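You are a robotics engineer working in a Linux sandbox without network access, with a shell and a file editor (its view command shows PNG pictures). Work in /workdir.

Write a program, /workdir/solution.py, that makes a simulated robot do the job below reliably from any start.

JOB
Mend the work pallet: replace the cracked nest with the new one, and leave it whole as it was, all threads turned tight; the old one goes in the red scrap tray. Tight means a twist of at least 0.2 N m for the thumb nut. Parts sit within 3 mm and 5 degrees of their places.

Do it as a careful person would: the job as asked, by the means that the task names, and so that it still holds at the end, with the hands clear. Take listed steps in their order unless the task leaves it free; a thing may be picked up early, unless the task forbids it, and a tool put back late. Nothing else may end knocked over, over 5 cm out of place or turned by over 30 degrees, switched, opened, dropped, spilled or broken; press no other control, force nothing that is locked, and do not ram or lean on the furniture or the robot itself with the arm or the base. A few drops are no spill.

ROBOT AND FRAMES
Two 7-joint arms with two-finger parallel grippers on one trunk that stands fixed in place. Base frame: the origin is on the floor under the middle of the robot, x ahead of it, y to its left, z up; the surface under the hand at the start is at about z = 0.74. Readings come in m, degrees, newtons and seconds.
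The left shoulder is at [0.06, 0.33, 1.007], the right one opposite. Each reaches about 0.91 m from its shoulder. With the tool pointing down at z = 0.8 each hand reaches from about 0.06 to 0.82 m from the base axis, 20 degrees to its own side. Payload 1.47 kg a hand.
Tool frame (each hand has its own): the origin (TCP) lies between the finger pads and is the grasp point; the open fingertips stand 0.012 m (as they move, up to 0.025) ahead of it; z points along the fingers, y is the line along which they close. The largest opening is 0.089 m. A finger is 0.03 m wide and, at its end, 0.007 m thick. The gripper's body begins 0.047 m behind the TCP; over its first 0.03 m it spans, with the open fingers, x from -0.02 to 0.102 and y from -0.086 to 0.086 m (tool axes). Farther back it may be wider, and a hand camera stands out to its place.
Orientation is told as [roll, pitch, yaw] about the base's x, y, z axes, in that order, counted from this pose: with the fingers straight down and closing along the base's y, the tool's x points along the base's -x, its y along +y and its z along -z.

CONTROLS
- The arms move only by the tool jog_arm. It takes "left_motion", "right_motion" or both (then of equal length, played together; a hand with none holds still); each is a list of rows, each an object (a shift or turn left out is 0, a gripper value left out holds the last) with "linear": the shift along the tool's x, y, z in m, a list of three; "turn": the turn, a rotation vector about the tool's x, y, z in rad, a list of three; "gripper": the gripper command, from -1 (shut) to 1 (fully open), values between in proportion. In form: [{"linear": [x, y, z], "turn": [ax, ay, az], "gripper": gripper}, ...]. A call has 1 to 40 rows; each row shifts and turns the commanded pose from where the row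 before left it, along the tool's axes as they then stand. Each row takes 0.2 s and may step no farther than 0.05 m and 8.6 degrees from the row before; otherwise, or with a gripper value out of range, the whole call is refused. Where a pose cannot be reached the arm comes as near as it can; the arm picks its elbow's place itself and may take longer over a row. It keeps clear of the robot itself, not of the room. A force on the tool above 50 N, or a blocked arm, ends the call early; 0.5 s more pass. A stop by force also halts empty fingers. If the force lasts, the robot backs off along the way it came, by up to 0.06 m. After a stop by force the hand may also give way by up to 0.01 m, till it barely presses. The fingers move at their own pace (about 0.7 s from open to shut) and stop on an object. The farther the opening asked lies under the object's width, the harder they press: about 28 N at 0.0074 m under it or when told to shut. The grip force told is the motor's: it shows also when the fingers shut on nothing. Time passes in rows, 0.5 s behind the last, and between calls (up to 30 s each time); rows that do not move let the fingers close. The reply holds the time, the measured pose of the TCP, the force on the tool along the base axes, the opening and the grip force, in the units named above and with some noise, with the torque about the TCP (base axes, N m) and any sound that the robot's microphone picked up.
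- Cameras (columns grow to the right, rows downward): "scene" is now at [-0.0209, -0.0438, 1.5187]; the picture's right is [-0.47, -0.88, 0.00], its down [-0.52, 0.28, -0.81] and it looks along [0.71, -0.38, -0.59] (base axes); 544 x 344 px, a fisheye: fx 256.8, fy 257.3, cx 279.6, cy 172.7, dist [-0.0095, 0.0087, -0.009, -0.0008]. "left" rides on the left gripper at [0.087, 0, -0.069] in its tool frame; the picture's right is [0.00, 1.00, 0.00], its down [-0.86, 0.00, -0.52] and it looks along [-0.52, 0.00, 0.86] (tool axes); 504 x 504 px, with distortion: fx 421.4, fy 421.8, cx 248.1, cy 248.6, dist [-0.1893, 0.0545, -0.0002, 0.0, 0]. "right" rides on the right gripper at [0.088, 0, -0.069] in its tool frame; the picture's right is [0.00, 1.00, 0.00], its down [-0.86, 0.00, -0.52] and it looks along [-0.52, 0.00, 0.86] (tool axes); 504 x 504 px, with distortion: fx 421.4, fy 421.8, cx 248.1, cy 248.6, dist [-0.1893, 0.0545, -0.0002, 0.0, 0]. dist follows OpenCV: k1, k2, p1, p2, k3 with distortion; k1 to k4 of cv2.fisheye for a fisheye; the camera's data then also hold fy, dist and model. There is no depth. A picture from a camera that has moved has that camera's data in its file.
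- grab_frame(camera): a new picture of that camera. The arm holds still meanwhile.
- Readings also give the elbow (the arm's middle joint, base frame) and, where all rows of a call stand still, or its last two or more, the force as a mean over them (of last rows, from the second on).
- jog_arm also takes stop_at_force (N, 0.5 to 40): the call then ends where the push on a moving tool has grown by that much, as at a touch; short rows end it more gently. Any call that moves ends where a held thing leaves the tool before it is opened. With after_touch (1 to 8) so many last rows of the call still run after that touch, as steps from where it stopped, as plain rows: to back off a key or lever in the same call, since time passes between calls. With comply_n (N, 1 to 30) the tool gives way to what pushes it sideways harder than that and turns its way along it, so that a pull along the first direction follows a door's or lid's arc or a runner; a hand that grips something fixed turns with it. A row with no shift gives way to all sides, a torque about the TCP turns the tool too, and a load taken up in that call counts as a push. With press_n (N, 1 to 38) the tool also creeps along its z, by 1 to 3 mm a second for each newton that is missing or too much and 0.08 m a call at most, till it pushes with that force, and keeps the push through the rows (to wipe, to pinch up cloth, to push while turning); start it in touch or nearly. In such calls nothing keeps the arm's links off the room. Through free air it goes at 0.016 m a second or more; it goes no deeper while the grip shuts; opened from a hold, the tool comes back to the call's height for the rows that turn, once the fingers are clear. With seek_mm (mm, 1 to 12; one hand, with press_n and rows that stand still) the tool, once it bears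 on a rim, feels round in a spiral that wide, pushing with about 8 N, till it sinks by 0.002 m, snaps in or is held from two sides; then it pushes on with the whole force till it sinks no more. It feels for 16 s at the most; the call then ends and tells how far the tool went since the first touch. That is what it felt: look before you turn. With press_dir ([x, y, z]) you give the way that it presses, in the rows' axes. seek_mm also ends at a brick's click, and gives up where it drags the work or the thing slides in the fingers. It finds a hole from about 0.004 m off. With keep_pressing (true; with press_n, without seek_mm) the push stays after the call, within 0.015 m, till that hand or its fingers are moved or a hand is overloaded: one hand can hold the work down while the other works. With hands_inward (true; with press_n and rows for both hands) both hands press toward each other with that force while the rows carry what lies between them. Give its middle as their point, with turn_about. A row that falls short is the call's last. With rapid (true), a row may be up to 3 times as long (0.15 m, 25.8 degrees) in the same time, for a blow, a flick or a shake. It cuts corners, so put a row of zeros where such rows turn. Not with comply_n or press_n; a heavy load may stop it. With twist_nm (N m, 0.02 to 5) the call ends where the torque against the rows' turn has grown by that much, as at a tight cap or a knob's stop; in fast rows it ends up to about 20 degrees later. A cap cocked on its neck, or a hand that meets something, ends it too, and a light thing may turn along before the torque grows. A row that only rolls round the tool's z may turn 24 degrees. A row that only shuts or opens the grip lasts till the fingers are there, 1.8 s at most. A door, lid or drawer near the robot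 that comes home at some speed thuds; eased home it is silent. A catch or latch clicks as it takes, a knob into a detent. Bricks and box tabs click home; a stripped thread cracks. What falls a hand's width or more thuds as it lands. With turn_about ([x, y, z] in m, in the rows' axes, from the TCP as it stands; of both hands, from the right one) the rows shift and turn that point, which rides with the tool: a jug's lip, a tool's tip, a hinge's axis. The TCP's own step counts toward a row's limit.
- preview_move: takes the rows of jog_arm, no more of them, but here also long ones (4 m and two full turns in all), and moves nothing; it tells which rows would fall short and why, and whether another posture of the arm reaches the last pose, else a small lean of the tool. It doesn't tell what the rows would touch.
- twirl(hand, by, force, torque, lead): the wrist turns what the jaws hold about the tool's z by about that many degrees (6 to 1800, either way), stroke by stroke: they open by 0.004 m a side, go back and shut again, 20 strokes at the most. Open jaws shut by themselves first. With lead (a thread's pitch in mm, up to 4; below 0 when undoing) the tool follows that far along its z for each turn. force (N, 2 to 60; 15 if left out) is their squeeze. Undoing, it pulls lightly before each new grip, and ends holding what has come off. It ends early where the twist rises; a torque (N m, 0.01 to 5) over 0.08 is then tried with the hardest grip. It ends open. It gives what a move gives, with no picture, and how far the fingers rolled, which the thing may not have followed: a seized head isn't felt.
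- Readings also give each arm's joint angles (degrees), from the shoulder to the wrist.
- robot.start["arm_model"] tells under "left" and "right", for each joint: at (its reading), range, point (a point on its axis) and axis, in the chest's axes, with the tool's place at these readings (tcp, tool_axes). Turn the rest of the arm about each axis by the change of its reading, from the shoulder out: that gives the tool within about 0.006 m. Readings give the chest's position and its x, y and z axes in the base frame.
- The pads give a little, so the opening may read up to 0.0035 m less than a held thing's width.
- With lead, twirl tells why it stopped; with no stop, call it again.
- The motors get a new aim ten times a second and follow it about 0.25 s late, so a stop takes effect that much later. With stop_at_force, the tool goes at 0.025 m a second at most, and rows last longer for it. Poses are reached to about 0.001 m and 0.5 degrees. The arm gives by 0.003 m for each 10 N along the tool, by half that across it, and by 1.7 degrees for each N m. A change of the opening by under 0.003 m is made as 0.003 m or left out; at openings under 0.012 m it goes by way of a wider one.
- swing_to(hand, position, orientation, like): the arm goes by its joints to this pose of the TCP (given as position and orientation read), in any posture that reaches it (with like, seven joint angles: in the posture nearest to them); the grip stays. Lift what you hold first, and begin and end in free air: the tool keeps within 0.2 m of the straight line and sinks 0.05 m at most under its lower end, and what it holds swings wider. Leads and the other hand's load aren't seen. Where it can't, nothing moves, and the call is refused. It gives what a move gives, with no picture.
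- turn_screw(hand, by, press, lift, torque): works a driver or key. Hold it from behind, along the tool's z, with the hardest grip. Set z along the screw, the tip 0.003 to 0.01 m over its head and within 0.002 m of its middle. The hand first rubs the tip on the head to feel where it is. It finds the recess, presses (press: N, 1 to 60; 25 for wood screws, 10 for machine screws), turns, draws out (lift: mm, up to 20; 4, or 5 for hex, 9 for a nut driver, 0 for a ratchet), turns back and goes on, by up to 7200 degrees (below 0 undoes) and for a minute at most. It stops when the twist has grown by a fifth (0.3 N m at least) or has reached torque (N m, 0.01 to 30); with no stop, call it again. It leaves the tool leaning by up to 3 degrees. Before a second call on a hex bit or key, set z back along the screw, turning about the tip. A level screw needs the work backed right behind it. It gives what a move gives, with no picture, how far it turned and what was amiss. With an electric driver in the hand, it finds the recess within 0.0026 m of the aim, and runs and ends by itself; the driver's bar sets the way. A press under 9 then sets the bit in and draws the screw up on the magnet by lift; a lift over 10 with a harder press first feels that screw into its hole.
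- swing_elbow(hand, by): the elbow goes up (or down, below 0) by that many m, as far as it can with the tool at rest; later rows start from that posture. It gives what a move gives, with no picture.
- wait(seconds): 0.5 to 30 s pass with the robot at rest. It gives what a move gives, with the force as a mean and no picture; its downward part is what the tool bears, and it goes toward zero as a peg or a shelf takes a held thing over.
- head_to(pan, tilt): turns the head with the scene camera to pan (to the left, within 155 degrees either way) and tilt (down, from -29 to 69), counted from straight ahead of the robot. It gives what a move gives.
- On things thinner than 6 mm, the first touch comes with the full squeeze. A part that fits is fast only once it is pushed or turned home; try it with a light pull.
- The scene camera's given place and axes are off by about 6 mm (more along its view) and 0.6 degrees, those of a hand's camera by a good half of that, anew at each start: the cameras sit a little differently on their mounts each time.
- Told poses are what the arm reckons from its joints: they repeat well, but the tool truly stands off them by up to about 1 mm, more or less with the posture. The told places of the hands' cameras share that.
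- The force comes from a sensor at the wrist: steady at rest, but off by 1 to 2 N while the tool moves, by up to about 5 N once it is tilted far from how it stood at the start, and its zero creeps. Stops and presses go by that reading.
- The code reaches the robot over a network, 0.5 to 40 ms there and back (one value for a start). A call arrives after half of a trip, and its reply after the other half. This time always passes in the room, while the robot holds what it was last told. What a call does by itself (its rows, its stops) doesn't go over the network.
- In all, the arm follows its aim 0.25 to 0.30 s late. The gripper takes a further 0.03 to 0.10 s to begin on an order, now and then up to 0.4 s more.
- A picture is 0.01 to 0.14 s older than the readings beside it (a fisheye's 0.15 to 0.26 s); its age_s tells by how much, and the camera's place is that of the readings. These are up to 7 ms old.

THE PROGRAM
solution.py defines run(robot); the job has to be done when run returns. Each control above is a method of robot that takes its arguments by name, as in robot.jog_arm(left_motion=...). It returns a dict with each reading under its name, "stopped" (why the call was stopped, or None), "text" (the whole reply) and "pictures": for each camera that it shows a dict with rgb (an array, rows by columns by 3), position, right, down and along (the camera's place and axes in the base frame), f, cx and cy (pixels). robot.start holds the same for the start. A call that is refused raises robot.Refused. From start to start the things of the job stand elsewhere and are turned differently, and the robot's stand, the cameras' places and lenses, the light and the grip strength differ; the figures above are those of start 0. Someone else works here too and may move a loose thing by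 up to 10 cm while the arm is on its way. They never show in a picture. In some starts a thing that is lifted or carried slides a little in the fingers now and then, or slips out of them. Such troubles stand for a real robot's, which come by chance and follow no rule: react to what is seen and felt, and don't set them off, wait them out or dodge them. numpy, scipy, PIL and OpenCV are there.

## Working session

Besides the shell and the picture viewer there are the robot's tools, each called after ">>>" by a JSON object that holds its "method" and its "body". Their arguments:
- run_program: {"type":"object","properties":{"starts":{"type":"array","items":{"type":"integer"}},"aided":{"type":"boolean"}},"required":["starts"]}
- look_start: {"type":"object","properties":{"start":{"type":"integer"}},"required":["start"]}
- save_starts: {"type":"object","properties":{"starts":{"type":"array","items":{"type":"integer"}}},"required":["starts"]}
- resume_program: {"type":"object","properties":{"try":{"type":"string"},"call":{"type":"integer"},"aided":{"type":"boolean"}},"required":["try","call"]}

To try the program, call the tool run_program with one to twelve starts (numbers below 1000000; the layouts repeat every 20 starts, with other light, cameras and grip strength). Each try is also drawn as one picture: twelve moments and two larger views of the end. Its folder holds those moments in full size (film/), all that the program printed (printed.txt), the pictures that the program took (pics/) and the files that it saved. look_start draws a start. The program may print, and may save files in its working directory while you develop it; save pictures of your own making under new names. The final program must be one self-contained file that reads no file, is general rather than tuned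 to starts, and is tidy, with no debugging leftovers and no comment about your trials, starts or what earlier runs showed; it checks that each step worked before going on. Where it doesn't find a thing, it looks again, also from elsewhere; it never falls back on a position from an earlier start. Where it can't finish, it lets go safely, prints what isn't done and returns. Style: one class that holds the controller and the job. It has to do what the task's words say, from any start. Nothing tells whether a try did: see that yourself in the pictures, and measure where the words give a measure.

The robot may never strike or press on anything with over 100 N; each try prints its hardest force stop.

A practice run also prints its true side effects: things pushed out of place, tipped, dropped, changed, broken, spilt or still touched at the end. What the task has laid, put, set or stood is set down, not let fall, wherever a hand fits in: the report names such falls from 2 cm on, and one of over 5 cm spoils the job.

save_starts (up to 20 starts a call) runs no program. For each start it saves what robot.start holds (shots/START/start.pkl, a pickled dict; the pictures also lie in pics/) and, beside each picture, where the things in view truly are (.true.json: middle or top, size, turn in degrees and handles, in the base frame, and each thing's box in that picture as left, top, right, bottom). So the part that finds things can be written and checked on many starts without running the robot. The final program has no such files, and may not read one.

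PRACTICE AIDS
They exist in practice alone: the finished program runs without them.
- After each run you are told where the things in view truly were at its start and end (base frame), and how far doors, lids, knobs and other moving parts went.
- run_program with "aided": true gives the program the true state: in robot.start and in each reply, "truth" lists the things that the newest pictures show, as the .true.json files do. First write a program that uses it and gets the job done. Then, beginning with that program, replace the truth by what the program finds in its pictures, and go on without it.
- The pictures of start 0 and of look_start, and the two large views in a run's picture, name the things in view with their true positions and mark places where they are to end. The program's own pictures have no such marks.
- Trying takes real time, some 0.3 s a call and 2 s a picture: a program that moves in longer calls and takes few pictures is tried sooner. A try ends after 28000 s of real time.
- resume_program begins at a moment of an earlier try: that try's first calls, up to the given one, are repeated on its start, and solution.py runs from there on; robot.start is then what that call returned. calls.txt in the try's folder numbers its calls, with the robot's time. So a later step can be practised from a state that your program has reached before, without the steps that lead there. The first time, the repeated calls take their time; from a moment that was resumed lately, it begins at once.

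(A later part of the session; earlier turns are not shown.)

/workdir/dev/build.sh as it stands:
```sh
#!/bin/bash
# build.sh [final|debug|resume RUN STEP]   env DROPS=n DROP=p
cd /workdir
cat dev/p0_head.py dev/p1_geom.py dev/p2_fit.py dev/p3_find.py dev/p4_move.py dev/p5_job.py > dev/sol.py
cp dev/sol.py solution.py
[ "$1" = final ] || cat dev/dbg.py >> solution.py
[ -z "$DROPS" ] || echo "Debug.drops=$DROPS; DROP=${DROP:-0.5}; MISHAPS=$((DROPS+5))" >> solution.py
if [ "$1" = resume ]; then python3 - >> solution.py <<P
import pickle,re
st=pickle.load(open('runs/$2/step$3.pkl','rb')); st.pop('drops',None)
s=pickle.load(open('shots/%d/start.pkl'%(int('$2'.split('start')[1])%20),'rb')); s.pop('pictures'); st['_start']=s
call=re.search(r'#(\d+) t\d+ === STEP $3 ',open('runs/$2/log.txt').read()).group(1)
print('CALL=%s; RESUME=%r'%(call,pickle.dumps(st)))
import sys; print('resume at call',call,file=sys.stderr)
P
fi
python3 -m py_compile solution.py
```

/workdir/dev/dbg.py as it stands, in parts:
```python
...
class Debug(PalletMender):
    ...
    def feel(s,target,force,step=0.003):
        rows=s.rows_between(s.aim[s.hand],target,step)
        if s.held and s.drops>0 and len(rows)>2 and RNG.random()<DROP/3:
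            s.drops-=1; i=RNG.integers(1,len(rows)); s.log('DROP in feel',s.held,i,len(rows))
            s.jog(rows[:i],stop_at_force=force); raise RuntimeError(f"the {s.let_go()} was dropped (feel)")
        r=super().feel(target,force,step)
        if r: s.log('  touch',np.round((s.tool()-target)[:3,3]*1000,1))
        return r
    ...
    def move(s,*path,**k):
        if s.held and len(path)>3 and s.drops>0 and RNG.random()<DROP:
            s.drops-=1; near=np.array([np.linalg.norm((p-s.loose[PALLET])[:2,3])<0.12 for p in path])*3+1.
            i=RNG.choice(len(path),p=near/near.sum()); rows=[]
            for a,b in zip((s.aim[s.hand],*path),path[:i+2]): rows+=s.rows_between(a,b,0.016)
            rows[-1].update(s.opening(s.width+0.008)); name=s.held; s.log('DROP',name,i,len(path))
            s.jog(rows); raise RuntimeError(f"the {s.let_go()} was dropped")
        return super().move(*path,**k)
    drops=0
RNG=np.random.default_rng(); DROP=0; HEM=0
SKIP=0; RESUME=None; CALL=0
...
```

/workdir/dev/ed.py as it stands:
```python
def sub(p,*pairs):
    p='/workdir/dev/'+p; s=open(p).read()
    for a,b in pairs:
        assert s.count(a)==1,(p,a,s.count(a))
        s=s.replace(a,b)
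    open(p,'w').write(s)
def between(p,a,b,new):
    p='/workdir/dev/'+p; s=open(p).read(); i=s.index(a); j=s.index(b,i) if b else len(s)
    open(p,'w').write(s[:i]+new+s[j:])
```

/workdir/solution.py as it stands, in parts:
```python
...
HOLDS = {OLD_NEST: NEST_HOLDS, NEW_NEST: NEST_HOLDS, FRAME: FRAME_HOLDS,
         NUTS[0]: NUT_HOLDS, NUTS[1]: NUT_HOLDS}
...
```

```bash
cd /workdir; cut -c1-240 runs/035_start85/log.txt | head -50; grep -n MOVED runs/035_start85/log.txt
```

```text
#302 t557 === STEP 4 take_off ('clamp frame',) cpu 0.7
#305 t560 spot pallet True [0.81] [490.5, 24.3, 740.1][0.0, 0.0, 69.3] [([0.49, 0.024], 0.74, -111.0, 0)]
#305 t560 spot clamp frame True [0.87] [-0.5, -0.0, 25.4][0.0, 0.0, -0.2] [([0.49, 0.024], 0.765, -111.0, 0)]
#311 t566 took clamp frame [0.85, 0.87] [0.4, -0.4, 24.3][180.0, 0.3, 179.9] bias [0.2, -0.1, -0.6][0.0, 0.0, 0.0] w 0.052 27.4
  #312 jog_arm stopped in row 9 (left hand): the held thing left the tool; the commanded pose is now the measured one {}
Mishap: the clamp frame slipped out of the fingers.
#320 t582 spot pallet True [0.74, 0.74, 0.41, 0.43, 0.4] [490.7, 24.5, 740.1][0.0, 0.0, 69.3] [([0.49, 0.024], 0.74, -111.0, 0)]
#322 t584 spot new nest True [0.96] [536.9, 228.0, 740.1][0.0, 0.0, 24.1] [([0.536, 0.227], 0.74, 24.0, 0)]
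#328 t591 SEARCH 'clamp frame' [324, 326, 328] [0.458, 0.1328, 0.7651] before [] cpu 2.5
#328 t591 SETTLED clamp frame False  [0.45, 0.49, 0.0, 0.0, 0.9, 0.91, 0.9, 0.9, 0.9, 0.91, 0.9, 0.91, 0.9, 0.91, 0.89, 0.9, 0.31, 0.4, 0.34, 0.35, 0.36, 0.36] [466.0, 109.0, 759.0] lean 34 [([0.465, 0.108], 0.74, -136.0, 34)]
#328 t591   grasp [135.   0.  -0.] 0.039200000000000006 crowd 36 strain 16 [9.3, 48.4, 24.6][145.9, 0.0, -90.0]
#331 t597 spot clamp frame True [0.87] [467.4, 106.6, 755.0][-34.1, -0.3, 44.2] [([0.465, 0.108], 0.74, -136.0, 34)]
#331 t597   grasp [134.   0.  -0.] 0.039200000000000006 crowd 36 strain 14 [9.3, 48.4, 24.6][145.9, 0.0, -90.0]
#337 t606 took clamp frame [0.91, 0.9] [8.4, 47.7, 24.4][145.8, 0.2, -89.3] bias [0.1, 0.6, -0.1][0.0, 0.0, 0.0] w 0.0392 27.7
#339 t609 held clamp frame [0.93] [8.0, 48.6, 24.3][145.8, 0.2, -88.8] [([0.419, 0.259], 0.758, -110.0, 13)]
#342 t613   touch [0.5 0.  6.2]
#342 t613   set_down True [161. -22.  -0.] [16.3, 18.6, -9.9, 127.4, -2.4, 55.5, -11.4]
#349 t625 spot new nest True [0.93] [536.7, 227.5, 740.1][0.0, 0.0, 24.2] [([0.536, 0.227], 0.74, 24.0, 0)]
#355 t632 SEARCH 'clamp frame' [351, 353, 355] [0.4218, 0.2591, 0.7651] before [] cpu 2.4
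#355 t632 SETTLED clamp frame True  [0.98, 0.99, 0.54, 0.54, 0.33, 0.43, 0.98, 0.99, 0.98, 0.99, 0.98, 0.99, 0.98, 0.99, 0.98, 0.99, 0.98, 0.99, 0.34, 0.35, 0.37, 0.38] [422.0, 261.0, 745.0] lean 0 [([0.421, 0.26], 0.74, -110.0, 0)]
#355 t632 === STEP 5 scrap ('cracked nest',) cpu 10.3
#361 t647 spot pallet True [0.95] [495.2, 27.1, 739.0][0.0, 0.0, 69.4] [([0.49, 0.024], 0.74, -111.0, 0)]
#372 t660   touch [-0.   0.2  8.4]
#373 t662 calibrated right [-0.5, -4.7, -3.7][-0.3, -0.4, -0.0] 0.7404000000000001 [1.0] [490.8, 24.3, 740.4][0.0, 0.0, 69.4]
#375 t665 spot scrap tray True [0.92, 0.95, 0.95, 0.94, 0.89] [561.7, -179.0, 740.4][0.0, 0.0, 90.0] [([0.56, -0.18], 0.74, -90.0, 0)]
#378 t669 spot pallet True [0.89] [490.9, 24.2, 740.4][0.0, 0.0, 69.4] [([0.49, 0.024], 0.74, -111.0, 0)]
#378 t669 spot cracked nest True [0.93] [0.0, -0.1, 20.0][0.0, 0.0, -0.2] [([0.49, 0.024], 0.76, -111.0, 0)]
#384 t676 took cracked nest [0.89, 0.88] [-0.6, 1.0, 36.0][179.8, -0.3, -0.4] bias [0.1, 0.0, 0.1][0.0, 0.0, 0.0] w 0.032 27.8
#386 t681 spot scrap tray True [0.97, 0.66, 0.56, 0.56, 0.58] [561.3, -181.2, 740.4][0.0, 0.0, 90.1] [([0.56, -0.18], 0.74, -90.0, 0)]
#387 t681 held cracked nest [0.93] [-1.4, 1.2, 35.3][179.8, -0.9, -0.5] [([0.561, -0.179], 0.778, -81.0, 0)]
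#390 t684   touch [ 0.2 -0.1  7.4]
#390 t684   set_down True [-81.   1.  -0.] [20.9, 25.6, -4.5, 116.2, 4.7, 38.2, -85.9]
#394 t689 spot scrap tray True [0.84, 0.83, 0.83, 0.83, 0.8] [561.6, -179.4, 740.4][0.0, 0.0, 90.0] [([0.56, -0.18], 0.74, -90.0, 0)]
#395 t689 spot cracked nest True [1.0] [561.4, -178.2, 744.4][0.0, 0.0, 99.3] [([0.561, -0.179], 0.744, -81.0, 0)]
#395 t689 === STEP 6 put_on ('new nest',) cpu 12.7
#401 t700 spot new nest True [0.95] [536.8, 227.3, 740.1][0.0, 0.0, 24.2] [([0.536, 0.227], 0.74, 24.0, 0)]
#407 t708 took new nest [0.75, 0.79] [0.1, 0.4, 36.5][-179.9, 0.1, -179.9] bias [0.1, 0.0, -0.2][0.0, 0.0, 0.0] w 0.032 27.6
#409 t712 spot pallet True [0.98] [490.6, 24.1, 740.1][0.0, 0.0, 69.2] [([0.49, 0.024], 0.74, -111.0, 0)]
#409 t712 held new nest [0.87] [0.5, 0.8, 35.6][-179.9, 0.6, 179.9] [([0.491, 0.023], 0.809, 69.0, 0)]
#412 t716   touch [-0.3 -0.2  8.5]
#413 t719   jog 11 [5] False [0.492, 0.0243, 0.7967] 68.9 F [-0.4, 0.5, 4.2] Mz 0.03 w 0.032
#416 t721 spot pallet True [0.91] [492.1, 24.2, 740.1][0.0, 0.0, 69.2] [([0.491, 0.024], 0.74, -111.0, 0)]
#416 t721 home new nest True [0.98] [-0.5, -0.1, 1.4][0.0, -0.7, -0.4] [([0.492, 0.024], 0.76, 69.0, 0)]
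#416 t721 === STEP 7 put_on ('clamp frame',) cpu 13.3
#419 t725 spot clamp frame True [0.78] [422.1, 259.5, 740.1][0.0, 0.0, 70.3] [([0.421, 0.26], 0.74, -110.0, 0)]
#425 t731 took clamp frame [0.56, 0.82] [-0.2, -0.5, 24.2][179.7, -0.2, -179.9] bias [0.4, 0.0, -1.1][0.0, 0.0, 0.0] w 0.052 27.8
#427 t735 spot pallet True [0.91] [492.5, 24.1, 740.1][0.0, 0.0, 69.2] [([0.491, 0.024], 0.74, -111.0, 0)]
#427 t735 held clamp frame [0.98] [-0.3, 0.6, 24.7][179.7, 0.2, -179.9] [([0.492, 0.024], 0.799, -111.0, 0)]
  #429 MOVED number four pallet [ 2. -1.  0.] 17 ['stop_at_force']
#429 t740   touch [-0.1  0.2  4.5]
49:  #429 MOVED number four pallet [ 2. -1.  0.] 17 ['stop_at_force']
66:  #462 MOVED number four pallet [2. 0. 1.] 10 []
70:  #493 MOVED number four pallet [0. 2. 0.] 6 []
79:  #512 MOVED number four pallet [ 1. -2.  0.] 1 ['press_n', 'keep_pressing']
80:  #533 MOVED number four pallet [ 2.  0. -1.] 1 ['press_n', 'keep_pressing']
81:  #534 MOVED number four pallet [ 2.  0. -1.] 1 ['press_n', 'keep_pressing']
91:  #554 MOVED number four pallet [ 0. -2.  0.] 11 ['press_n']
102:  #601 MOVED number four pallet [ 2.  1. -1.] 18 ['twist_nm', 'press_n']
```

```bash
cd /workdir; grep -h -B3 -A3 "MOVED number.* 11 \['press_n'\]" runs/034_*/log.txt runs/033_*/log.txt | cut -c1-200 | head -120
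```

```text
#419 t666 spot pallet True [0.95] [367.8, -9.8, 739.3][0.0, 0.0, 110.5] [([0.367, -0.008], 0.74, -70.0, 0)]
#419 t666 held second thumb nut [0.94] [-0.9, -0.1, 36.9][-179.9, 0.2, -150.0] [([0.348, 0.043], 0.804, -147.0, 0), ([0.386, -0.059], 0.775, 73.0, 0)]
#421 t668   touch [ 0.1 -0.3  9.4]
  #422 MOVED number four pallet [8. 4. 8.] 11 ['press_n']
#422 t671   jog 11 [5] False [0.3496, 0.042, 0.8172] -69.5 F [1.6, 0.6, 2.7] Mz -0.01 w 0.0272
#425 t674 spot pallet True [0.84] [375.9, -5.3, 739.3][0.0, 0.0, 118.8] [([0.375, -0.004], 0.74, -62.0, 0)]
#425 t674 home second thumb nut True [0.96] [0.2, -0.3, -0.6][0.0, 0.0, -0.0] [([0.35, 0.044], 0.781, -147.0, 0), ([0.401, -0.052], 0.775, 82.0, 0)]
--
#457 t766 spot pallet True [0.86] [468.4, 111.1, 740.9][0.0, 0.0, 80.6] [([0.466, 0.111], 0.74, -100.0, 0)]
#457 t766 held second thumb nut [0.9] [-1.2, -0.4, 36.6][179.8, 0.6, 179.8] [([0.475, 0.164], 0.804, -53.0, 0), ([0.457, 0.058], 0.775, -113.0, 0)]
#460 t769   touch [0.1 0.7 9.5]
  #461 MOVED number four pallet [ 6. -2.  6.] 11 ['press_n']
#461 t772   jog 11 [5] False [0.477, 0.1634, 0.8184] 80.0 F [0.1, -0.4, 0.5] Mz -0.23 w 0.0274
#464 t774 spot pallet True [0.96] [474.3, 108.6, 740.9][0.0, 0.0, 86.1] [([0.472, 0.109], 0.74, -94.0, 0)]
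#464 t774 home second thumb nut True [0.98] [0.2, -0.0, -0.1][0.0, 0.0, -0.0] [([0.476, 0.162], 0.781, -54.0, 0), ([0.468, 0.055], 0.775, -107.0, 0)]
--
#296 t521 spot pallet True [0.97] [360.2, 29.4, 740.1][0.0, 0.0, 79.6] [([0.36, 0.03], 0.74, -100.0, 0)]
#296 t521 held new nest [0.85] [0.1, -0.7, 35.1][180.0, -0.5, 0.0] [([0.36, 0.029], 0.808, 80.0, 0)]
#299 t525   touch [-0.9  0.8  7.7]
  #300 MOVED number four pallet [2. 0. 0.] 11 ['press_n']
#300 t528   jog 11 [5] False [0.3613, 0.0296, 0.7955] -100.6 F [-1.5, -0.5, 4.2] Mz -0.03 w 0.0319
#303 t531 spot pallet True [0.95] [361.5, 29.6, 740.1][0.0, 0.0, 79.5] [([0.361, 0.03], 0.74, -100.0, 0)]
#303 t531 home new nest True [0.91] [0.6, -0.5, 0.7][-0.0, 0.3, -0.1] [([0.361, 0.03], 0.76, 80.0, 0)]
--
#459 t786 spot pallet True [0.94] [361.6, 29.7, 740.1][0.0, 0.0, 79.5] [([0.361, 0.03], 0.74, -100.0, 0)]
#459 t786 held first thumb nut [0.94] [-2.1, -0.5, 38.9][177.9, -1.3, 60.3] [([0.256, 0.05], 0.74, 155.0, 0), ([0.353, -0.021], 0.791, -113.0, 2)]
#462 t790   touch [-0.9 -0.8  9.1]
  #463 MOVED number four pallet [-3.  3.  4.] 11 ['press_n']
#463 t793   jog 11 [5] False [0.3527, -0.0226, 0.8189] -100.9 F [0.1, 1.0, 2.9] Mz -0.17 w 0.0274
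#466 t794 spot pallet True [0.98] [358.9, 32.4, 740.1][0.0, 0.0, 84.2] [([0.358, 0.033], 0.74, -96.0, 0)]
#466 t794 home first thumb nut True [0.91] [-0.2, -0.0, -0.3][0.0, 0.0, 0.0] [([0.256, 0.05], 0.74, 155.0, 0), ([0.353, -0.021], 0.781, -115.0, 0)]
--
#240 t431 spot pallet True [0.97] [369.2, -20.9, 740.9][0.0, 0.0, 77.8] [([0.369, -0.022], 0.74, -102.0, 0)]
#240 t431 held new nest [0.82] [-0.8, 0.9, 35.5][-179.9, 0.3, -179.7] [([0.368, -0.021], 0.809, -102.0, 0)]
#242 t435   touch [0.6 0.  8. ]
  #243 MOVED number four pallet [-2.  2.  0.] 11 ['press_n']
#243 t438   jog 11 [5] False [0.3685, -0.0199, 0.7965] -102.2 F [-1.5, -3.0, 7.0] Mz -0.13 w 0.0321
#246 t440 spot pallet True [0.95] [368.0, -19.8, 740.9][0.0, 0.0, 77.2] [([0.368, -0.021], 0.74, -103.0, 0)]
#246 t440 home new nest True [0.94] [0.5, -0.0, 0.5][0.0, 0.0, 0.5] [([0.368, -0.021], 0.76, -102.0, 0)]
--
#305 t516 spot pallet True [0.96] [367.4, -18.8, 740.9][0.0, 0.0, 77.2] [([0.367, -0.02], 0.74, -103.0, 0)]
#305 t516 held first thumb nut [0.95] [-0.7, 0.8, 37.7][-179.7, 0.3, -120.0] [([0.341, 0.135], 0.74, -100.0, 0), ([0.354, -0.07], 0.79, -35.0, 0)]
#308 t519   touch [ 0.4 -0.8  9.6]
  #309 MOVED number four pallet [-7.  4.  7.] 11 ['press_n']
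#309 t522   jog 11 [5] False [0.3552, -0.0705, 0.8193] -103.3 F [0.2, -0.5, 4.2] Mz -0.25 w 0.0276
#312 t524 spot pallet True [1.0] [361.1, -15.8, 740.9][0.0, 0.0, 83.6] [([0.361, -0.017], 0.74, -96.0, 0)]
#312 t524 home first thumb nut True [0.97] [-0.2, 0.1, 0.1][0.0, 0.0, -0.0] [([0.341, 0.135], 0.74, -100.0, 0), ([0.355, -0.07], 0.781, -34.0, 0)]
--
#411 t693 spot pallet True [0.99] [361.6, -14.6, 740.9][0.0, 0.0, 82.8] [([0.362, -0.015], 0.74, -97.0, 0)]
#411 t693 held second thumb nut [0.94] [-0.3, 0.7, 37.1][179.9, 0.1, 119.8] [([0.368, 0.04], 0.805, -175.0, 1), ([0.355, -0.069], 0.775, -60.0, 0)]
#414 t697   touch [-0.1 -0.7  8.4]
  #415 MOVED number four pallet [0. 2. 0.] 11 ['press_n']
#415 t699   jog 11 [5] False [0.3677, 0.0393, 0.8178] -97.5 F [-1.0, -2.4, 4.3] Mz -0.02 w 0.0273
#418 t702 spot pallet True [1.0] [361.4, -12.4, 740.9][0.0, 0.0, 83.1] [([0.361, -0.013], 0.74, -97.0, 0)]
#418 t702 home second thumb nut True [0.96] [-0.0, 0.1, -0.2][0.0, 0.0, -0.0] [([0.368, 0.041], 0.781, -174.0, 0), ([0.355, -0.067], 0.775, -59.0, 0)]
--
#386 t636 spot pallet True [0.83] [458.7, 129.0, 740.0][0.0, 0.0, 105.1] [([0.46, 0.129], 0.74, -76.0, 0)]
#386 t636 held clamp frame [0.96] [-0.3, -0.4, 24.5][179.9, 0.1, 179.9] [([0.46, 0.129], 0.8, -76.0, 0)]
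#388 t639   touch [ 0.6 -0.2 26.2]
  #389 MOVED number four pallet [-2. -1.  0.] 11 ['press_n']
#389 t642   jog 11 [5] False [0.4583, 0.1288, 0.8069] 104.8 F [1.5, 0.4, -0.8] Mz -0.09 w 0.0521
#390 t644   jog 11 [5] False [0.4594, 0.1279, 0.7896] 104.9 F [0.6, 0.8, 4.9] Mz -0.06 w 0.0521
#393 t647 spot pallet True [0.85] [457.5, 128.4, 740.0][0.0, 0.0, 104.8] [([0.458, 0.129], 0.74, -75.0, 0)]
--
#499 t836 spot pallet True [0.84] [459.4, 126.8, 740.0][0.0, 0.0, 101.7] [([0.46, 0.128], 0.74, -78.0, 0)]
#499 t836 held second thumb nut [0.91] [-0.9, -0.4, 37.0][179.9, 0.0, 120.2] [([0.448, 0.181], 0.805, 87.0, 0), ([0.471, 0.075], 0.775, -55.0, 0)]
#501 t839   touch [-0.2  0.2  8.8]
  #502 MOVED number four pallet [ 5. -1.  5.] 11 ['press_n']
#502 t842   jog 11 [5] False [0.4485, 0.1779, 0.8174] 101.7 F [-0.2, -1.2, 3.2] Mz -0.02 w 0.0269
#505 t844 spot pallet True [0.94] [463.2, 126.0, 740.0][0.0, 0.0, 106.7] [([0.464, 0.127], 0.74, -73.0, 0)]
#505 t844 home second thumb nut True [0.94] [0.2, -0.1, -0.2][0.0, 0.0, 0.0] [([0.449, 0.178], 0.781, 87.0, 0), ([0.479, 0.075], 0.775, -50.0, 0)]
--
#468 t771 spot pallet True [0.87] [422.6, 25.2, 740.2][0.0, 0.0, 75.1] [([0.422, 0.026], 0.74, -105.0, 0)]
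#468 t771 held second thumb nut [0.9] [-1.0, -0.5, 37.9][179.6, 0.1, 149.8] [([0.436, 0.077], 0.803, -178.0, 0), ([0.409, -0.027], 0.775, -164.0, 0)]
#470 t774   touch [0.3 0.5 9. ]
  #471 MOVED number four pallet [ 6. -5.  5.] 11 ['press_n']
#471 t776   jog 11 [5] False [0.4363, 0.0748, 0.8183] 74.5 F [0.0, -1.1, 3.4] Mz -0.26 w 0.0271
#474 t779 spot pallet True [0.94] [428.1, 20.6, 740.2][0.0, 0.0, 80.9] [([0.428, 0.021], 0.74, -99.0, 0)]
#474 t779 home second thumb nut True [0.97] [0.1, -0.1, -0.2][0.0, 0.0, 0.0] [([0.436, 0.074], 0.781, -180.0, 0), ([0.419, -0.033], 0.775, -158.0, 0)]
--
#311 t533 spot pallet True [0.98] [434.7, -1.6, 740.2][0.0, 0.0, 48.2] [([0.434, -0.003], 0.74, -132.0, 0)]
#311 t533 held new nest [0.87] [-2.4, 1.2, 35.9][179.8, -0.5, -0.0] [([0.434, -0.003], 0.808, -132.0, 0)]
#313 t537   touch [-0.2  0.1  9.4]
  #314 MOVED number four pallet [1. 2. 0.] 11 ['press_n']
#314 t540   jog 11 [5] False [0.4351, 0.0004, 0.797] -131.9 F [0.0, -1.8, 0.7] Mz -0.03 w 0.0318
#317 t542 spot pallet True [0.87] [434.3, -0.2, 740.2][0.0, 0.0, 47.9] [([0.434, -0.001], 0.74, -132.0, 0)]
#317 t542 home new nest True [0.97] [0.7, 0.4, 0.4][-0.0, 0.3, -0.0] [([0.434, -0.001], 0.76, -132.0, 0)]
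--
#379 t640 spot pallet True [0.96] [437.5, 6.7, 740.2][0.0, 0.0, 48.1] [([0.437, 0.005], 0.74, -132.0, 0)]
#379 t640 held clamp frame [0.91] [-1.8, 1.0, 24.0][180.0, -0.3, 0.3] [([0.438, 0.005], 0.801, -132.0, 0)]
#382 t643   touch [ 0.3 -0.6 28.3]
  #383 MOVED number four pallet [0. 2. 0.] 11 ['press_n']
#383 t646   jog 11 [5] False [0.4377, 0.0085, 0.8044] -131.6 F [-0.2, -0.2, -1.6] Mz 0.0 w 0.0522
#384 t649   jog 11 [5] False [0.4389, 0.0092, 0.7893] -131.8 F [-0.3, -0.6, 4.0] Mz -0.02 w 0.0522
#387 t651 spot pallet True [0.89] [438.4, 9.2, 740.2][0.0, 0.0, 48.0] [([0.438, 0.008], 0.74, -132.0, 0)]
--
#571 t907 spot pallet True [0.91] [438.6, 9.4, 740.2][0.0, 0.0, 48.2] [([0.438, 0.008], 0.74, -132.0, 0)]
#571 t907 held first thumb nut [0.93] [-1.3, 1.1, 37.0][-179.4, -0.2, -90.1] [([0.303, 0.014], 0.74, 135.0, 0), ([0.402, -0.031], 0.789, 62.0, 1)]
#574 t910   touch [-0.7 -0.9 10. ]
  #575 MOVED number four pallet [0. 5. 2.] 11 ['press_n']
#575 t913   jog 11 [5] False [0.4018, -0.0301, 0.8179] -131.9 F [0.1, -0.1, -2.0] Mz -0.08 w 0.0274
#578 t915 spot pallet True [0.97] [437.6, 13.2, 740.2][0.0, 0.0, 50.0] [([0.437, 0.012], 0.74, -130.0, 0)]
#578 t915 home first thumb nut True [0.92] [-0.3, 0.0, -0.2][0.0, 0.0, -0.0] [([0.303, 0.014], 0.74, 135.0, 0), ([0.402, -0.03], 0.781, 62.0, 0)]
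--
#698 t1131 spot pallet True [0.98] [439.8, 15.2, 740.2][0.0, 0.0, 49.5] [([0.44, 0.014], 0.74, -130.0, 0)]
#698 t1131 held second thumb nut [0.97] [-4.5, 0.8, 36.3][171.1, 5.0, 119.6] [([0.474, 0.056], 0.789, 29.0, 1), ([0.405, -0.027], 0.775, 38.0, 0)]
#701 t1135   touch [-0.6 -1.1  8.3]
  #702 MOVED number four pallet [ 9. -1. 10.] 11 ['press_n']
#702 t1137   jog 11 [5] False [0.4728, 0.0567, 0.8163] -130.5 F [-1.7, 0.0, 3.0] Mz -0.01 w 0.0274
#705 t1140 spot pallet True [0.35, 0.98, 0.15, 0.22, 0.31] [448.4, 14.9, 740.2][0.0, 0.0, 59.0] [([0.448, 0.014], 0.74, -121.0, 0)]
#705 t1140 home second thumb nut True [0.98] [-0.2, 0.1, -0.4][0.0, 0.0, -0.0] [([0.476, 0.06], 0.781, 33.0, 0), ([0.42, -0.033], 0.775, 47.0, 0)]
--
#259 t438 spot pallet True [0.88] [336.3, 117.3, 740.5][0.0, 0.0, 76.5] [([0.336, 0.118], 0.74, -103.0, 0)]
#259 t438 held first thumb nut [0.97] [-0.4, -1.0, 37.5][179.9, 0.2, 179.9] [([0.325, -0.048], 0.74, -92.0, 0), ([0.324, 0.066], 0.804, 62.0, 0)]
#261 t441   touch [0.8 0.  8.6]
  #262 MOVED number four pallet [-4.  0.  5.] 11 ['press_n']
#262 t444   jog 11 [5] False [0.3237, 0.0643, 0.8185] 76.5 F [0.3, 1.3, 4.3] Mz -0.02 w 0.0268
#265 t446 spot pallet True [0.93] [331.8, 117.3, 740.5][0.0, 0.0, 81.5] [([0.331, 0.118], 0.74, -98.0, 0)]
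#265 t446 home first thumb nut True [0.97] [-0.2, -0.1, -0.8][0.0, 0.0, -0.0] [([0.325, -0.048], 0.74, -92.0, 0), ([0.324, 0.064], 0.781, 61.0, 0)]
--
```

```bash
cd /workdir; python3 - <<'E'
import sys; sys.path.insert(0,'dev')
from ed import *
sub('dbg.py',
("if s.held and s.drops>0 and len(rows)>2","if s.held and s.held in ONLY and s.drops>0 and len(rows)>2"),
("if s.held and len(path)>3 and s.drops>0","if s.held and s.held in ONLY and len(path)>3 and s.drops>0"),
("DROP=0; HEM=0","DROP=0; HEM=0; ONLY=tuple(HOLDS)"))
E
DROPS=2 DROP=0.7 dev/build.sh debug; echo "ONLY=(FRAME,); MISHAPS=12" >> solution.py; tail -3 solution.py
```

```text
    d.run()
Debug.drops=2; DROP=0.7; MISHAPS=7
ONLY=(FRAME,); MISHAPS=12
```

>>> {"method": "run_program", "body": {"starts": [120,121,122,123,124,125,126,127,128,129,130,131], "aided": true}}

```text
start 120: the program ran to its end; ended at 922 s after 530 calls; force stops 0; side effects: none; picture: runs/036_start120/film.png
truly, at the start (base frame, m): number four pallet middle [0.484, -0.024, 0.763], turned -112.0 degrees; new nest middle [0.665, 0.176, 0.755], turned -10.0 degrees; clamp frame middle [0.484, -0.024, 0.77], turned -112.0 degrees; thumb nut middle [0.504, 0.026, 0.787], turned -112.0 degrees; thumb nut middle [0.464, -0.074, 0.787], turned -112.0 degrees; cracked nest middle [0.484, -0.024, 0.775], turned -112.0 degrees; red scrap tray top [0.51, -0.28, 0.744], turned -90.0 degrees; red scrap tray middle [0.51, -0.28, 0.755], turned -90.0 degrees; pallet leaflet middle [0.758, -0.145, 0.873], turned -100.0 degrees
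truly, at the end (base frame, m): number four pallet middle [0.493, -0.024, 0.763], turned -109.0 degrees; new nest middle [0.493, -0.024, 0.775], turned -109.0 degrees; clamp frame middle [0.493, -0.025, 0.77], turned -109.0 degrees; thumb nut middle [0.51, 0.027, 0.787], turned -87.0 degrees; thumb nut middle [0.475, -0.075, 0.787], turned -123.0 degrees; cracked nest middle [0.512, -0.279, 0.759], turned -81.0 degrees; red scrap tray top [0.51, -0.28, 0.744], turned -90.0 degrees
Mishap: the clamp frame was dropped.
Mishap: the clamp frame was dropped.
The first thumb nut is tight at 0.30 N m.
The second thumb nut is tight at 0.33 N m.
The pallet is mended.

start 121: the program ran to its end; ended at 938 s after 548 calls; force stops 0; side effects: none; picture: runs/036_start121/film.png
truly, at the start (base frame, m): number four pallet middle [0.407, -0.056, 0.763], turned -101.0 degrees; new nest middle [0.334, 0.229, 0.755], turned 27.0 degrees; clamp frame middle [0.407, -0.056, 0.77], turned -101.0 degrees; thumb nut middle [0.417, -0.003, 0.787], turned -101.0 degrees; thumb nut middle [0.397, -0.109, 0.787], turned -101.0 degrees; cracked nest middle [0.407, -0.056, 0.775], turned -101.0 degrees; red scrap tray top [0.51, -0.23, 0.744], turned -90.0 degrees; red scrap tray middle [0.51, -0.23, 0.755], turned -90.0 degrees; pallet leaflet middle [0.656, 0.091, 0.873], turned -110.0 degrees
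truly, at the end (base frame, m): number four pallet middle [0.435, -0.06, 0.763], turned -101.0 degrees; new nest middle [0.435, -0.061, 0.775], turned -101.0 degrees; clamp frame middle [0.434, -0.06, 0.77], turned -101.0 degrees; thumb nut middle [0.445, -0.007, 0.787], turned 157.0 degrees; thumb nut middle [0.424, -0.113, 0.787], turned -163.0 degrees; cracked nest middle [0.513, -0.231, 0.759], turned -41.0 degrees; red scrap tray top [0.51, -0.23, 0.744], turned -90.0 degrees
Mishap: the clamp frame was dropped.
Mishap: the clamp frame was dropped (feel).
The first thumb nut is tight at 0.30 N m.
The second thumb nut is tight at 0.31 N m.
The pallet is mended.

start 122: the program ran to its end; ended at 878 s after 492 calls; force stops 0; side effects: none; picture: runs/036_start122/film.png
truly, at the start (base frame, m): number four pallet middle [0.455, 0.112, 0.763], turned -99.0 degrees; new nest middle [0.317, 0.356, 0.755], turned -54.0 degrees; clamp frame middle [0.455, 0.112, 0.77], turned -99.0 degrees; thumb nut middle [0.463, 0.166, 0.787], turned -99.0 degrees; thumb nut middle [0.446, 0.059, 0.787], turned -99.0 degrees; cracked nest middle [0.455, 0.112, 0.775], turned -99.0 degrees; red scrap tray top [0.46, -0.18, 0.744], turned -90.0 degrees; red scrap tray middle [0.46, -0.18, 0.755], turned -90.0 degrees; pallet leaflet middle [0.685, -0.058, 0.873], turned -80.0 degrees
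truly, at the end (base frame, m): number four pallet middle [0.452, 0.109, 0.763], turned -102.0 degrees; new nest middle [0.452, 0.109, 0.775], turned -102.0 degrees; clamp frame middle [0.452, 0.109, 0.77], turned -102.0 degrees; thumb nut middle [0.463, 0.162, 0.787], turned -78.0 degrees; thumb nut middle [0.441, 0.056, 0.787], turned -114.0 degrees; cracked nest middle [0.462, -0.181, 0.759], turned -129.0 degrees; red scrap tray top [0.46, -0.18, 0.744], turned -90.0 degrees
Mishap: the clamp frame was dropped.
Mishap: the clamp frame was dropped.
The first thumb nut is tight at 0.31 N m.
The second thumb nut is tight at 0.31 N m.
The pallet is mended.

start 123: the program ran to its end; ended at 947 s after 552 calls; force stops 0; side effects: none; picture: runs/036_start123/film.png
truly, at the start (base frame, m): number four pallet middle [0.526, -0.07, 0.763], turned -74.0 degrees; new nest middle [0.377, -0.06, 0.755], turned -54.0 degrees; clamp frame middle [0.526, -0.07, 0.77], turned -74.0 degrees; thumb nut middle [0.511, -0.018, 0.787], turned -74.0 degrees; thumb nut middle [0.541, -0.122, 0.787], turned -74.0 degrees; cracked nest middle [0.526, -0.07, 0.775], turned -74.0 degrees; red scrap tray top [0.51, -0.28, 0.744], turned -90.0 degrees; red scrap tray middle [0.51, -0.28, 0.755], turned -90.0 degrees; pallet leaflet middle [0.77, -0.058, 0.873], turned -108.0 degrees
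truly, at the end (base frame, m): number four pallet middle [0.526, -0.066, 0.763], turned -77.0 degrees; new nest middle [0.526, -0.066, 0.775], turned -76.0 degrees; clamp frame middle [0.526, -0.065, 0.77], turned -76.0 degrees; thumb nut middle [0.513, -0.013, 0.787], turned -126.0 degrees; thumb nut middle [0.538, -0.118, 0.787], turned -115.0 degrees; cracked nest middle [0.51, -0.279, 0.759], turned -73.0 degrees; red scrap tray top [0.51, -0.28, 0.744], turned -90.0 degrees
Mishap: the clamp frame was dropped.
Mishap: the clamp frame was dropped (feel).
Mishap: the fingers did not close squarely on the clamp frame.
The first thumb nut is tight at 0.33 N m.
The second thumb nut is tight at 0.29 N m.
The pallet is mended.

start 124: the program ran to its end; ended at 886 s after 506 calls; force stops 0; side effects: none; picture: runs/036_start124/film.png
truly, at the start (base frame, m): number four pallet middle [0.442, 0.118, 0.763], turned -136.0 degrees; new nest middle [0.435, 0.286, 0.755], turned -72.0 degrees; clamp frame middle [0.442, 0.118, 0.77], turned -136.0 degrees; thumb nut middle [0.481, 0.155, 0.787], turned -136.0 degrees; thumb nut middle [0.403, 0.08, 0.787], turned -136.0 degrees; cracked nest middle [0.442, 0.118, 0.775], turned -136.0 degrees; red scrap tray top [0.506, -0.058, 0.744], turned 179.0 degrees; red scrap tray middle [0.506, -0.058, 0.755], turned 179.0 degrees; pallet leaflet middle [0.698, 0.163, 0.873], turned -90.0 degrees
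truly, at the end (base frame, m): number four pallet middle [0.442, 0.12, 0.763], turned -141.0 degrees; new nest middle [0.442, 0.12, 0.775], turned -141.0 degrees; clamp frame middle [0.441, 0.12, 0.77], turned -140.0 degrees; thumb nut middle [0.483, 0.154, 0.787], turned -122.0 degrees; thumb nut middle [0.4, 0.085, 0.787], turned -120.0 degrees; cracked nest middle [0.509, -0.057, 0.759], turned -135.0 degrees; red scrap tray top [0.506, -0.058, 0.744], turned 179.0 degrees
Mishap: the clamp frame was dropped (feel).
Mishap: the clamp frame was dropped.
The first thumb nut is tight at 0.31 N m.
The second thumb nut is tight at 0.30 N m.
The pallet is mended.

start 125: the program ran to its end; ended at 939 s after 545 calls; force stops 0; side effects: none; picture: runs/036_start125/film.png
truly, at the start (base frame, m): number four pallet middle [0.488, 0.022, 0.763], turned -112.0 degrees; new nest middle [0.536, 0.227, 0.755], turned 24.0 degrees; clamp frame middle [0.488, 0.022, 0.77], turned -112.0 degrees; thumb nut middle [0.508, 0.072, 0.787], turned -112.0 degrees; thumb nut middle [0.468, -0.028, 0.787], turned -112.0 degrees; cracked nest middle [0.488, 0.022, 0.775], turned -112.0 degrees; red scrap tray top [0.56, -0.18, 0.744], turned -90.0 degrees; red scrap tray middle [0.56, -0.18, 0.755], turned -90.0 degrees
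truly, at the end (base frame, m): number four pallet middle [0.487, 0.024, 0.763], turned -115.0 degrees; new nest middle [0.487, 0.024, 0.775], turned 65.0 degrees; clamp frame middle [0.487, 0.025, 0.77], turned -115.0 degrees; thumb nut middle [0.51, 0.073, 0.787], turned -95.0 degrees; thumb nut middle [0.465, -0.025, 0.787], turned -95.0 degrees; cracked nest middle [0.565, -0.183, 0.759], turned -51.0 degrees; red scrap tray top [0.56, -0.18, 0.744], turned -90.0 degrees
Mishap: the clamp frame was dropped.
Mishap: the clamp frame was dropped (feel).
The first thumb nut is tight at 0.30 N m.
The second thumb nut is tight at 0.30 N m.
The pallet is mended.

start 126: the program ran to its end; ended at 921 s after 523 calls; force stops 0; side effects: none; picture: runs/036_start126/film.png
truly, at the start (base frame, m): number four pallet middle [0.357, 0.031, 0.763], turned -100.0 degrees; new nest middle [0.508, 0.116, 0.755], turned 143.0 degrees; clamp frame middle [0.357, 0.031, 0.77], turned -100.0 degrees; thumb nut middle [0.367, 0.084, 0.787], turned -100.0 degrees; thumb nut middle [0.348, -0.022, 0.787], turned -100.0 degrees; cracked nest middle [0.357, 0.031, 0.775], turned -100.0 degrees; red scrap tray top [0.46, -0.23, 0.744], turned -90.0 degrees; pallet leaflet middle [0.714, 0.098, 0.873], turned -95.0 degrees; red scrap tray middle [0.46, -0.23, 0.755], turned -90.0 degrees
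truly, at the end (base frame, m): number four pallet middle [0.355, 0.022, 0.763], turned -103.0 degrees; new nest middle [0.355, 0.022, 0.775], turned 77.0 degrees; clamp frame middle [0.355, 0.022, 0.77], turned -102.0 degrees; thumb nut middle [0.367, 0.075, 0.787], turned -164.0 degrees; thumb nut middle [0.343, -0.03, 0.787], turned -50.0 degrees; cracked nest middle [0.46, -0.231, 0.759], turned -69.0 degrees; red scrap tray top [0.46, -0.23, 0.744], turned -90.0 degrees
Mishap: the clamp frame was dropped (feel).
Mishap: the clamp frame was dropped.
The first thumb nut is tight at 0.29 N m.
The second thumb nut is tight at 0.34 N m.
The pallet is mended.

start 127: the program ran to its end; ended at 1067 s after 604 calls; force stops 0; side effects: none; picture: runs/036_start127/film.png
truly, at the start (base frame, m): number four pallet middle [0.365, -0.091, 0.763], turned -84.0 degrees; new nest middle [0.463, 0.08, 0.755], turned 160.0 degrees; clamp frame middle [0.365, -0.091, 0.77], turned -84.0 degrees; thumb nut middle [0.359, -0.037, 0.787], turned -84.0 degrees; thumb nut middle [0.371, -0.145, 0.787], turned -84.0 degrees; cracked nest middle [0.365, -0.091, 0.775], turned -84.0 degrees; red scrap tray top [0.46, -0.28, 0.744], turned -90.0 degrees; red scrap tray middle [0.46, -0.28, 0.755], turned -90.0 degrees; pallet leaflet middle [0.677, -0.023, 0.873], turned -101.0 degrees
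truly, at the end (base frame, m): number four pallet middle [0.381, -0.076, 0.763], turned -88.0 degrees; new nest middle [0.382, -0.075, 0.775], turned 92.0 degrees; clamp frame middle [0.381, -0.075, 0.77], turned -88.0 degrees; thumb nut middle [0.38, -0.022, 0.787], turned 171.0 degrees; thumb nut middle [0.383, -0.129, 0.787], turned -145.0 degrees; cracked nest middle [0.462, -0.277, 0.759], turned -83.0 degrees; red scrap tray top [0.46, -0.28, 0.744], turned -90.0 degrees; red scrap tray middle [0.46, -0.28, 0.755], turned -90.0 degrees
Mishap: the clamp frame was dropped.
Mishap: the clamp frame was dropped.
Mishap: the clamp frame is held by its edge and needs a new grip.
The first thumb nut is tight at 0.31 N m.
The second thumb nut is tight at 0.33 N m.
The pallet is mended.

start 128: the program ran to its end; ended at 885 s after 544 calls; force stops 0; side effects: none; picture: runs/036_start128/film.png
truly, at the start (base frame, m): number four pallet middle [0.33, 0.121, 0.763], turned -100.0 degrees; new nest middle [0.442, 0.105, 0.755], turned -100.0 degrees; clamp frame middle [0.33, 0.121, 0.77], turned -100.0 degrees; thumb nut middle [0.339, 0.174, 0.787], turned -100.0 degrees; thumb nut middle [0.321, 0.068, 0.787], turned -100.0 degrees; cracked nest middle [0.33, 0.121, 0.775], turned -100.0 degrees; red scrap tray top [0.421, -0.089, 0.744], turned -180.0 degrees; red scrap tray middle [0.421, -0.089, 0.755], turned -180.0 degrees; pallet leaflet middle [0.687, 0.147, 0.873], turned -95.0 degrees
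truly, at the end (base frame, m): number four pallet middle [0.352, 0.116, 0.763], turned -96.0 degrees; new nest middle [0.353, 0.116, 0.775], turned -96.0 degrees; clamp frame middle [0.353, 0.116, 0.77], turned -96.0 degrees; thumb nut middle [0.358, 0.169, 0.787], turned -78.0 degrees; thumb nut middle [0.347, 0.062, 0.787], turned 50.0 degrees; cracked nest middle [0.423, -0.09, 0.759], turned -129.0 degrees; red scrap tray top [0.421, -0.089, 0.744], turned -180.0 degrees
Mishap: the clamp frame was dropped.
Mishap: the clamp frame was dropped (feel).
The first thumb nut is tight at 0.29 N m.
The second thumb nut is tight at 0.32 N m.
The pallet is mended.

start 129: the program ran to its end; ended at 929 s after 536 calls; force stops 0; side effects: none; picture: runs/036_start129/film.png
truly, at the start (base frame, m): number four pallet middle [0.37, -0.023, 0.763], turned -103.0 degrees; new nest middle [0.505, 0.018, 0.755], turned 3.0 degrees; clamp frame middle [0.37, -0.023, 0.77], turned -103.0 degrees; thumb nut middle [0.381, 0.03, 0.787], turned -103.0 degrees; thumb nut middle [0.358, -0.076, 0.787], turned -103.0 degrees; cracked nest middle [0.37, -0.023, 0.775], turned -103.0 degrees; red scrap tray top [0.46, -0.28, 0.744], turned -90.0 degrees; pallet leaflet middle [0.676, 0.083, 0.873], turned -94.0 degrees; red scrap tray middle [0.46, -0.28, 0.755], turned -90.0 degrees
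truly, at the end (base frame, m): number four pallet middle [0.377, -0.01, 0.763], turned -98.0 degrees; new nest middle [0.376, -0.01, 0.775], turned -98.0 degrees; clamp frame middle [0.376, -0.009, 0.77], turned -98.0 degrees; thumb nut middle [0.384, 0.044, 0.787], turned 152.0 degrees; thumb nut middle [0.369, -0.063, 0.787], turned 164.0 degrees; cracked nest middle [0.46, -0.278, 0.759], turned -102.0 degrees; red scrap tray top [0.46, -0.28, 0.744], turned -90.0 degrees; red scrap tray middle [0.46, -0.28, 0.755], turned -90.0 degrees
Mishap: the clamp frame was dropped.
Mishap: the clamp frame was dropped (feel).
The first thumb nut is tight at 0.31 N m.
The second thumb nut is tight at 0.30 N m.
The pallet is mended.

start 130: the program ran to its end; ended at 1032 s after 609 calls; force stops 0; side effects: none; picture: runs/036_start130/film.png
truly, at the start (base frame, m): number four pallet middle [0.572, -0.042, 0.763], turned -95.0 degrees; new nest middle [0.498, 0.248, 0.755], turned 144.0 degrees; clamp frame middle [0.572, -0.042, 0.77], turned -95.0 degrees; thumb nut middle [0.577, 0.012, 0.787], turned -95.0 degrees; thumb nut middle [0.567, -0.096, 0.787], turned -95.0 degrees; cracked nest middle [0.572, -0.042, 0.775], turned -95.0 degrees; red scrap tray top [0.56, -0.23, 0.744], turned -90.0 degrees; red scrap tray middle [0.56, -0.23, 0.755], turned -90.0 degrees; pallet leaflet middle [0.775, 0.103, 0.873], turned -82.0 degrees
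truly, at the end (base frame, m): number four pallet middle [0.587, -0.046, 0.763], turned -100.0 degrees; new nest middle [0.587, -0.047, 0.775], turned 80.0 degrees; clamp frame middle [0.587, -0.047, 0.77], turned -100.0 degrees; thumb nut middle [0.597, 0.007, 0.787], turned -81.0 degrees; thumb nut middle [0.578, -0.099, 0.787], turned -93.0 degrees; cracked nest middle [0.562, -0.229, 0.759], turned -95.0 degrees; red scrap tray top [0.56, -0.23, 0.744], turned -90.0 degrees
Mishap: the fingers did not close squarely on the clamp frame.
Mishap: the clamp frame was dropped.
Mishap: the clamp frame was dropped (feel).
The first thumb nut is tight at 0.31 N m.
The second thumb nut is tight at 0.32 N m.
The pallet is mended.

start 131: the program ran to its end; ended at 825 s after 466 calls; force stops 0; side effects: none; picture: runs/036_start131/film.png
truly, at the start (base frame, m): number four pallet middle [0.372, -0.024, 0.763], turned -120.0 degrees; new nest middle [0.544, 0.173, 0.755], turned 145.0 degrees; clamp frame middle [0.372, -0.024, 0.77], turned -120.0 degrees; thumb nut middle [0.399, 0.023, 0.787], turned -120.0 degrees; thumb nut middle [0.345, -0.071, 0.787], turned -120.0 degrees; cracked nest middle [0.372, -0.024, 0.775], turned -120.0 degrees; red scrap tray top [0.393, -0.208, 0.744], turned 100.0 degrees; red scrap tray middle [0.393, -0.208, 0.755], turned 100.0 degrees; pallet leaflet middle [0.721, -0.147, 0.873], turned -74.0 degrees
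truly, at the end (base frame, m): number four pallet middle [0.373, -0.019, 0.763], turned -113.0 degrees; new nest middle [0.373, -0.018, 0.775], turned 67.0 degrees; clamp frame middle [0.374, -0.018, 0.77], turned -113.0 degrees; thumb nut middle [0.394, 0.031, 0.787], turned -86.0 degrees; thumb nut middle [0.352, -0.068, 0.787], turned 111.0 degrees; cracked nest middle [0.396, -0.208, 0.759], turned -149.0 degrees; red scrap tray top [0.393, -0.208, 0.744], turned 100.0 degrees
Mishap: the clamp frame was dropped.
The first thumb nut is tight at 0.33 N m.
The second thumb nut is tight at 0.28 N m.
The pallet is mended.
```

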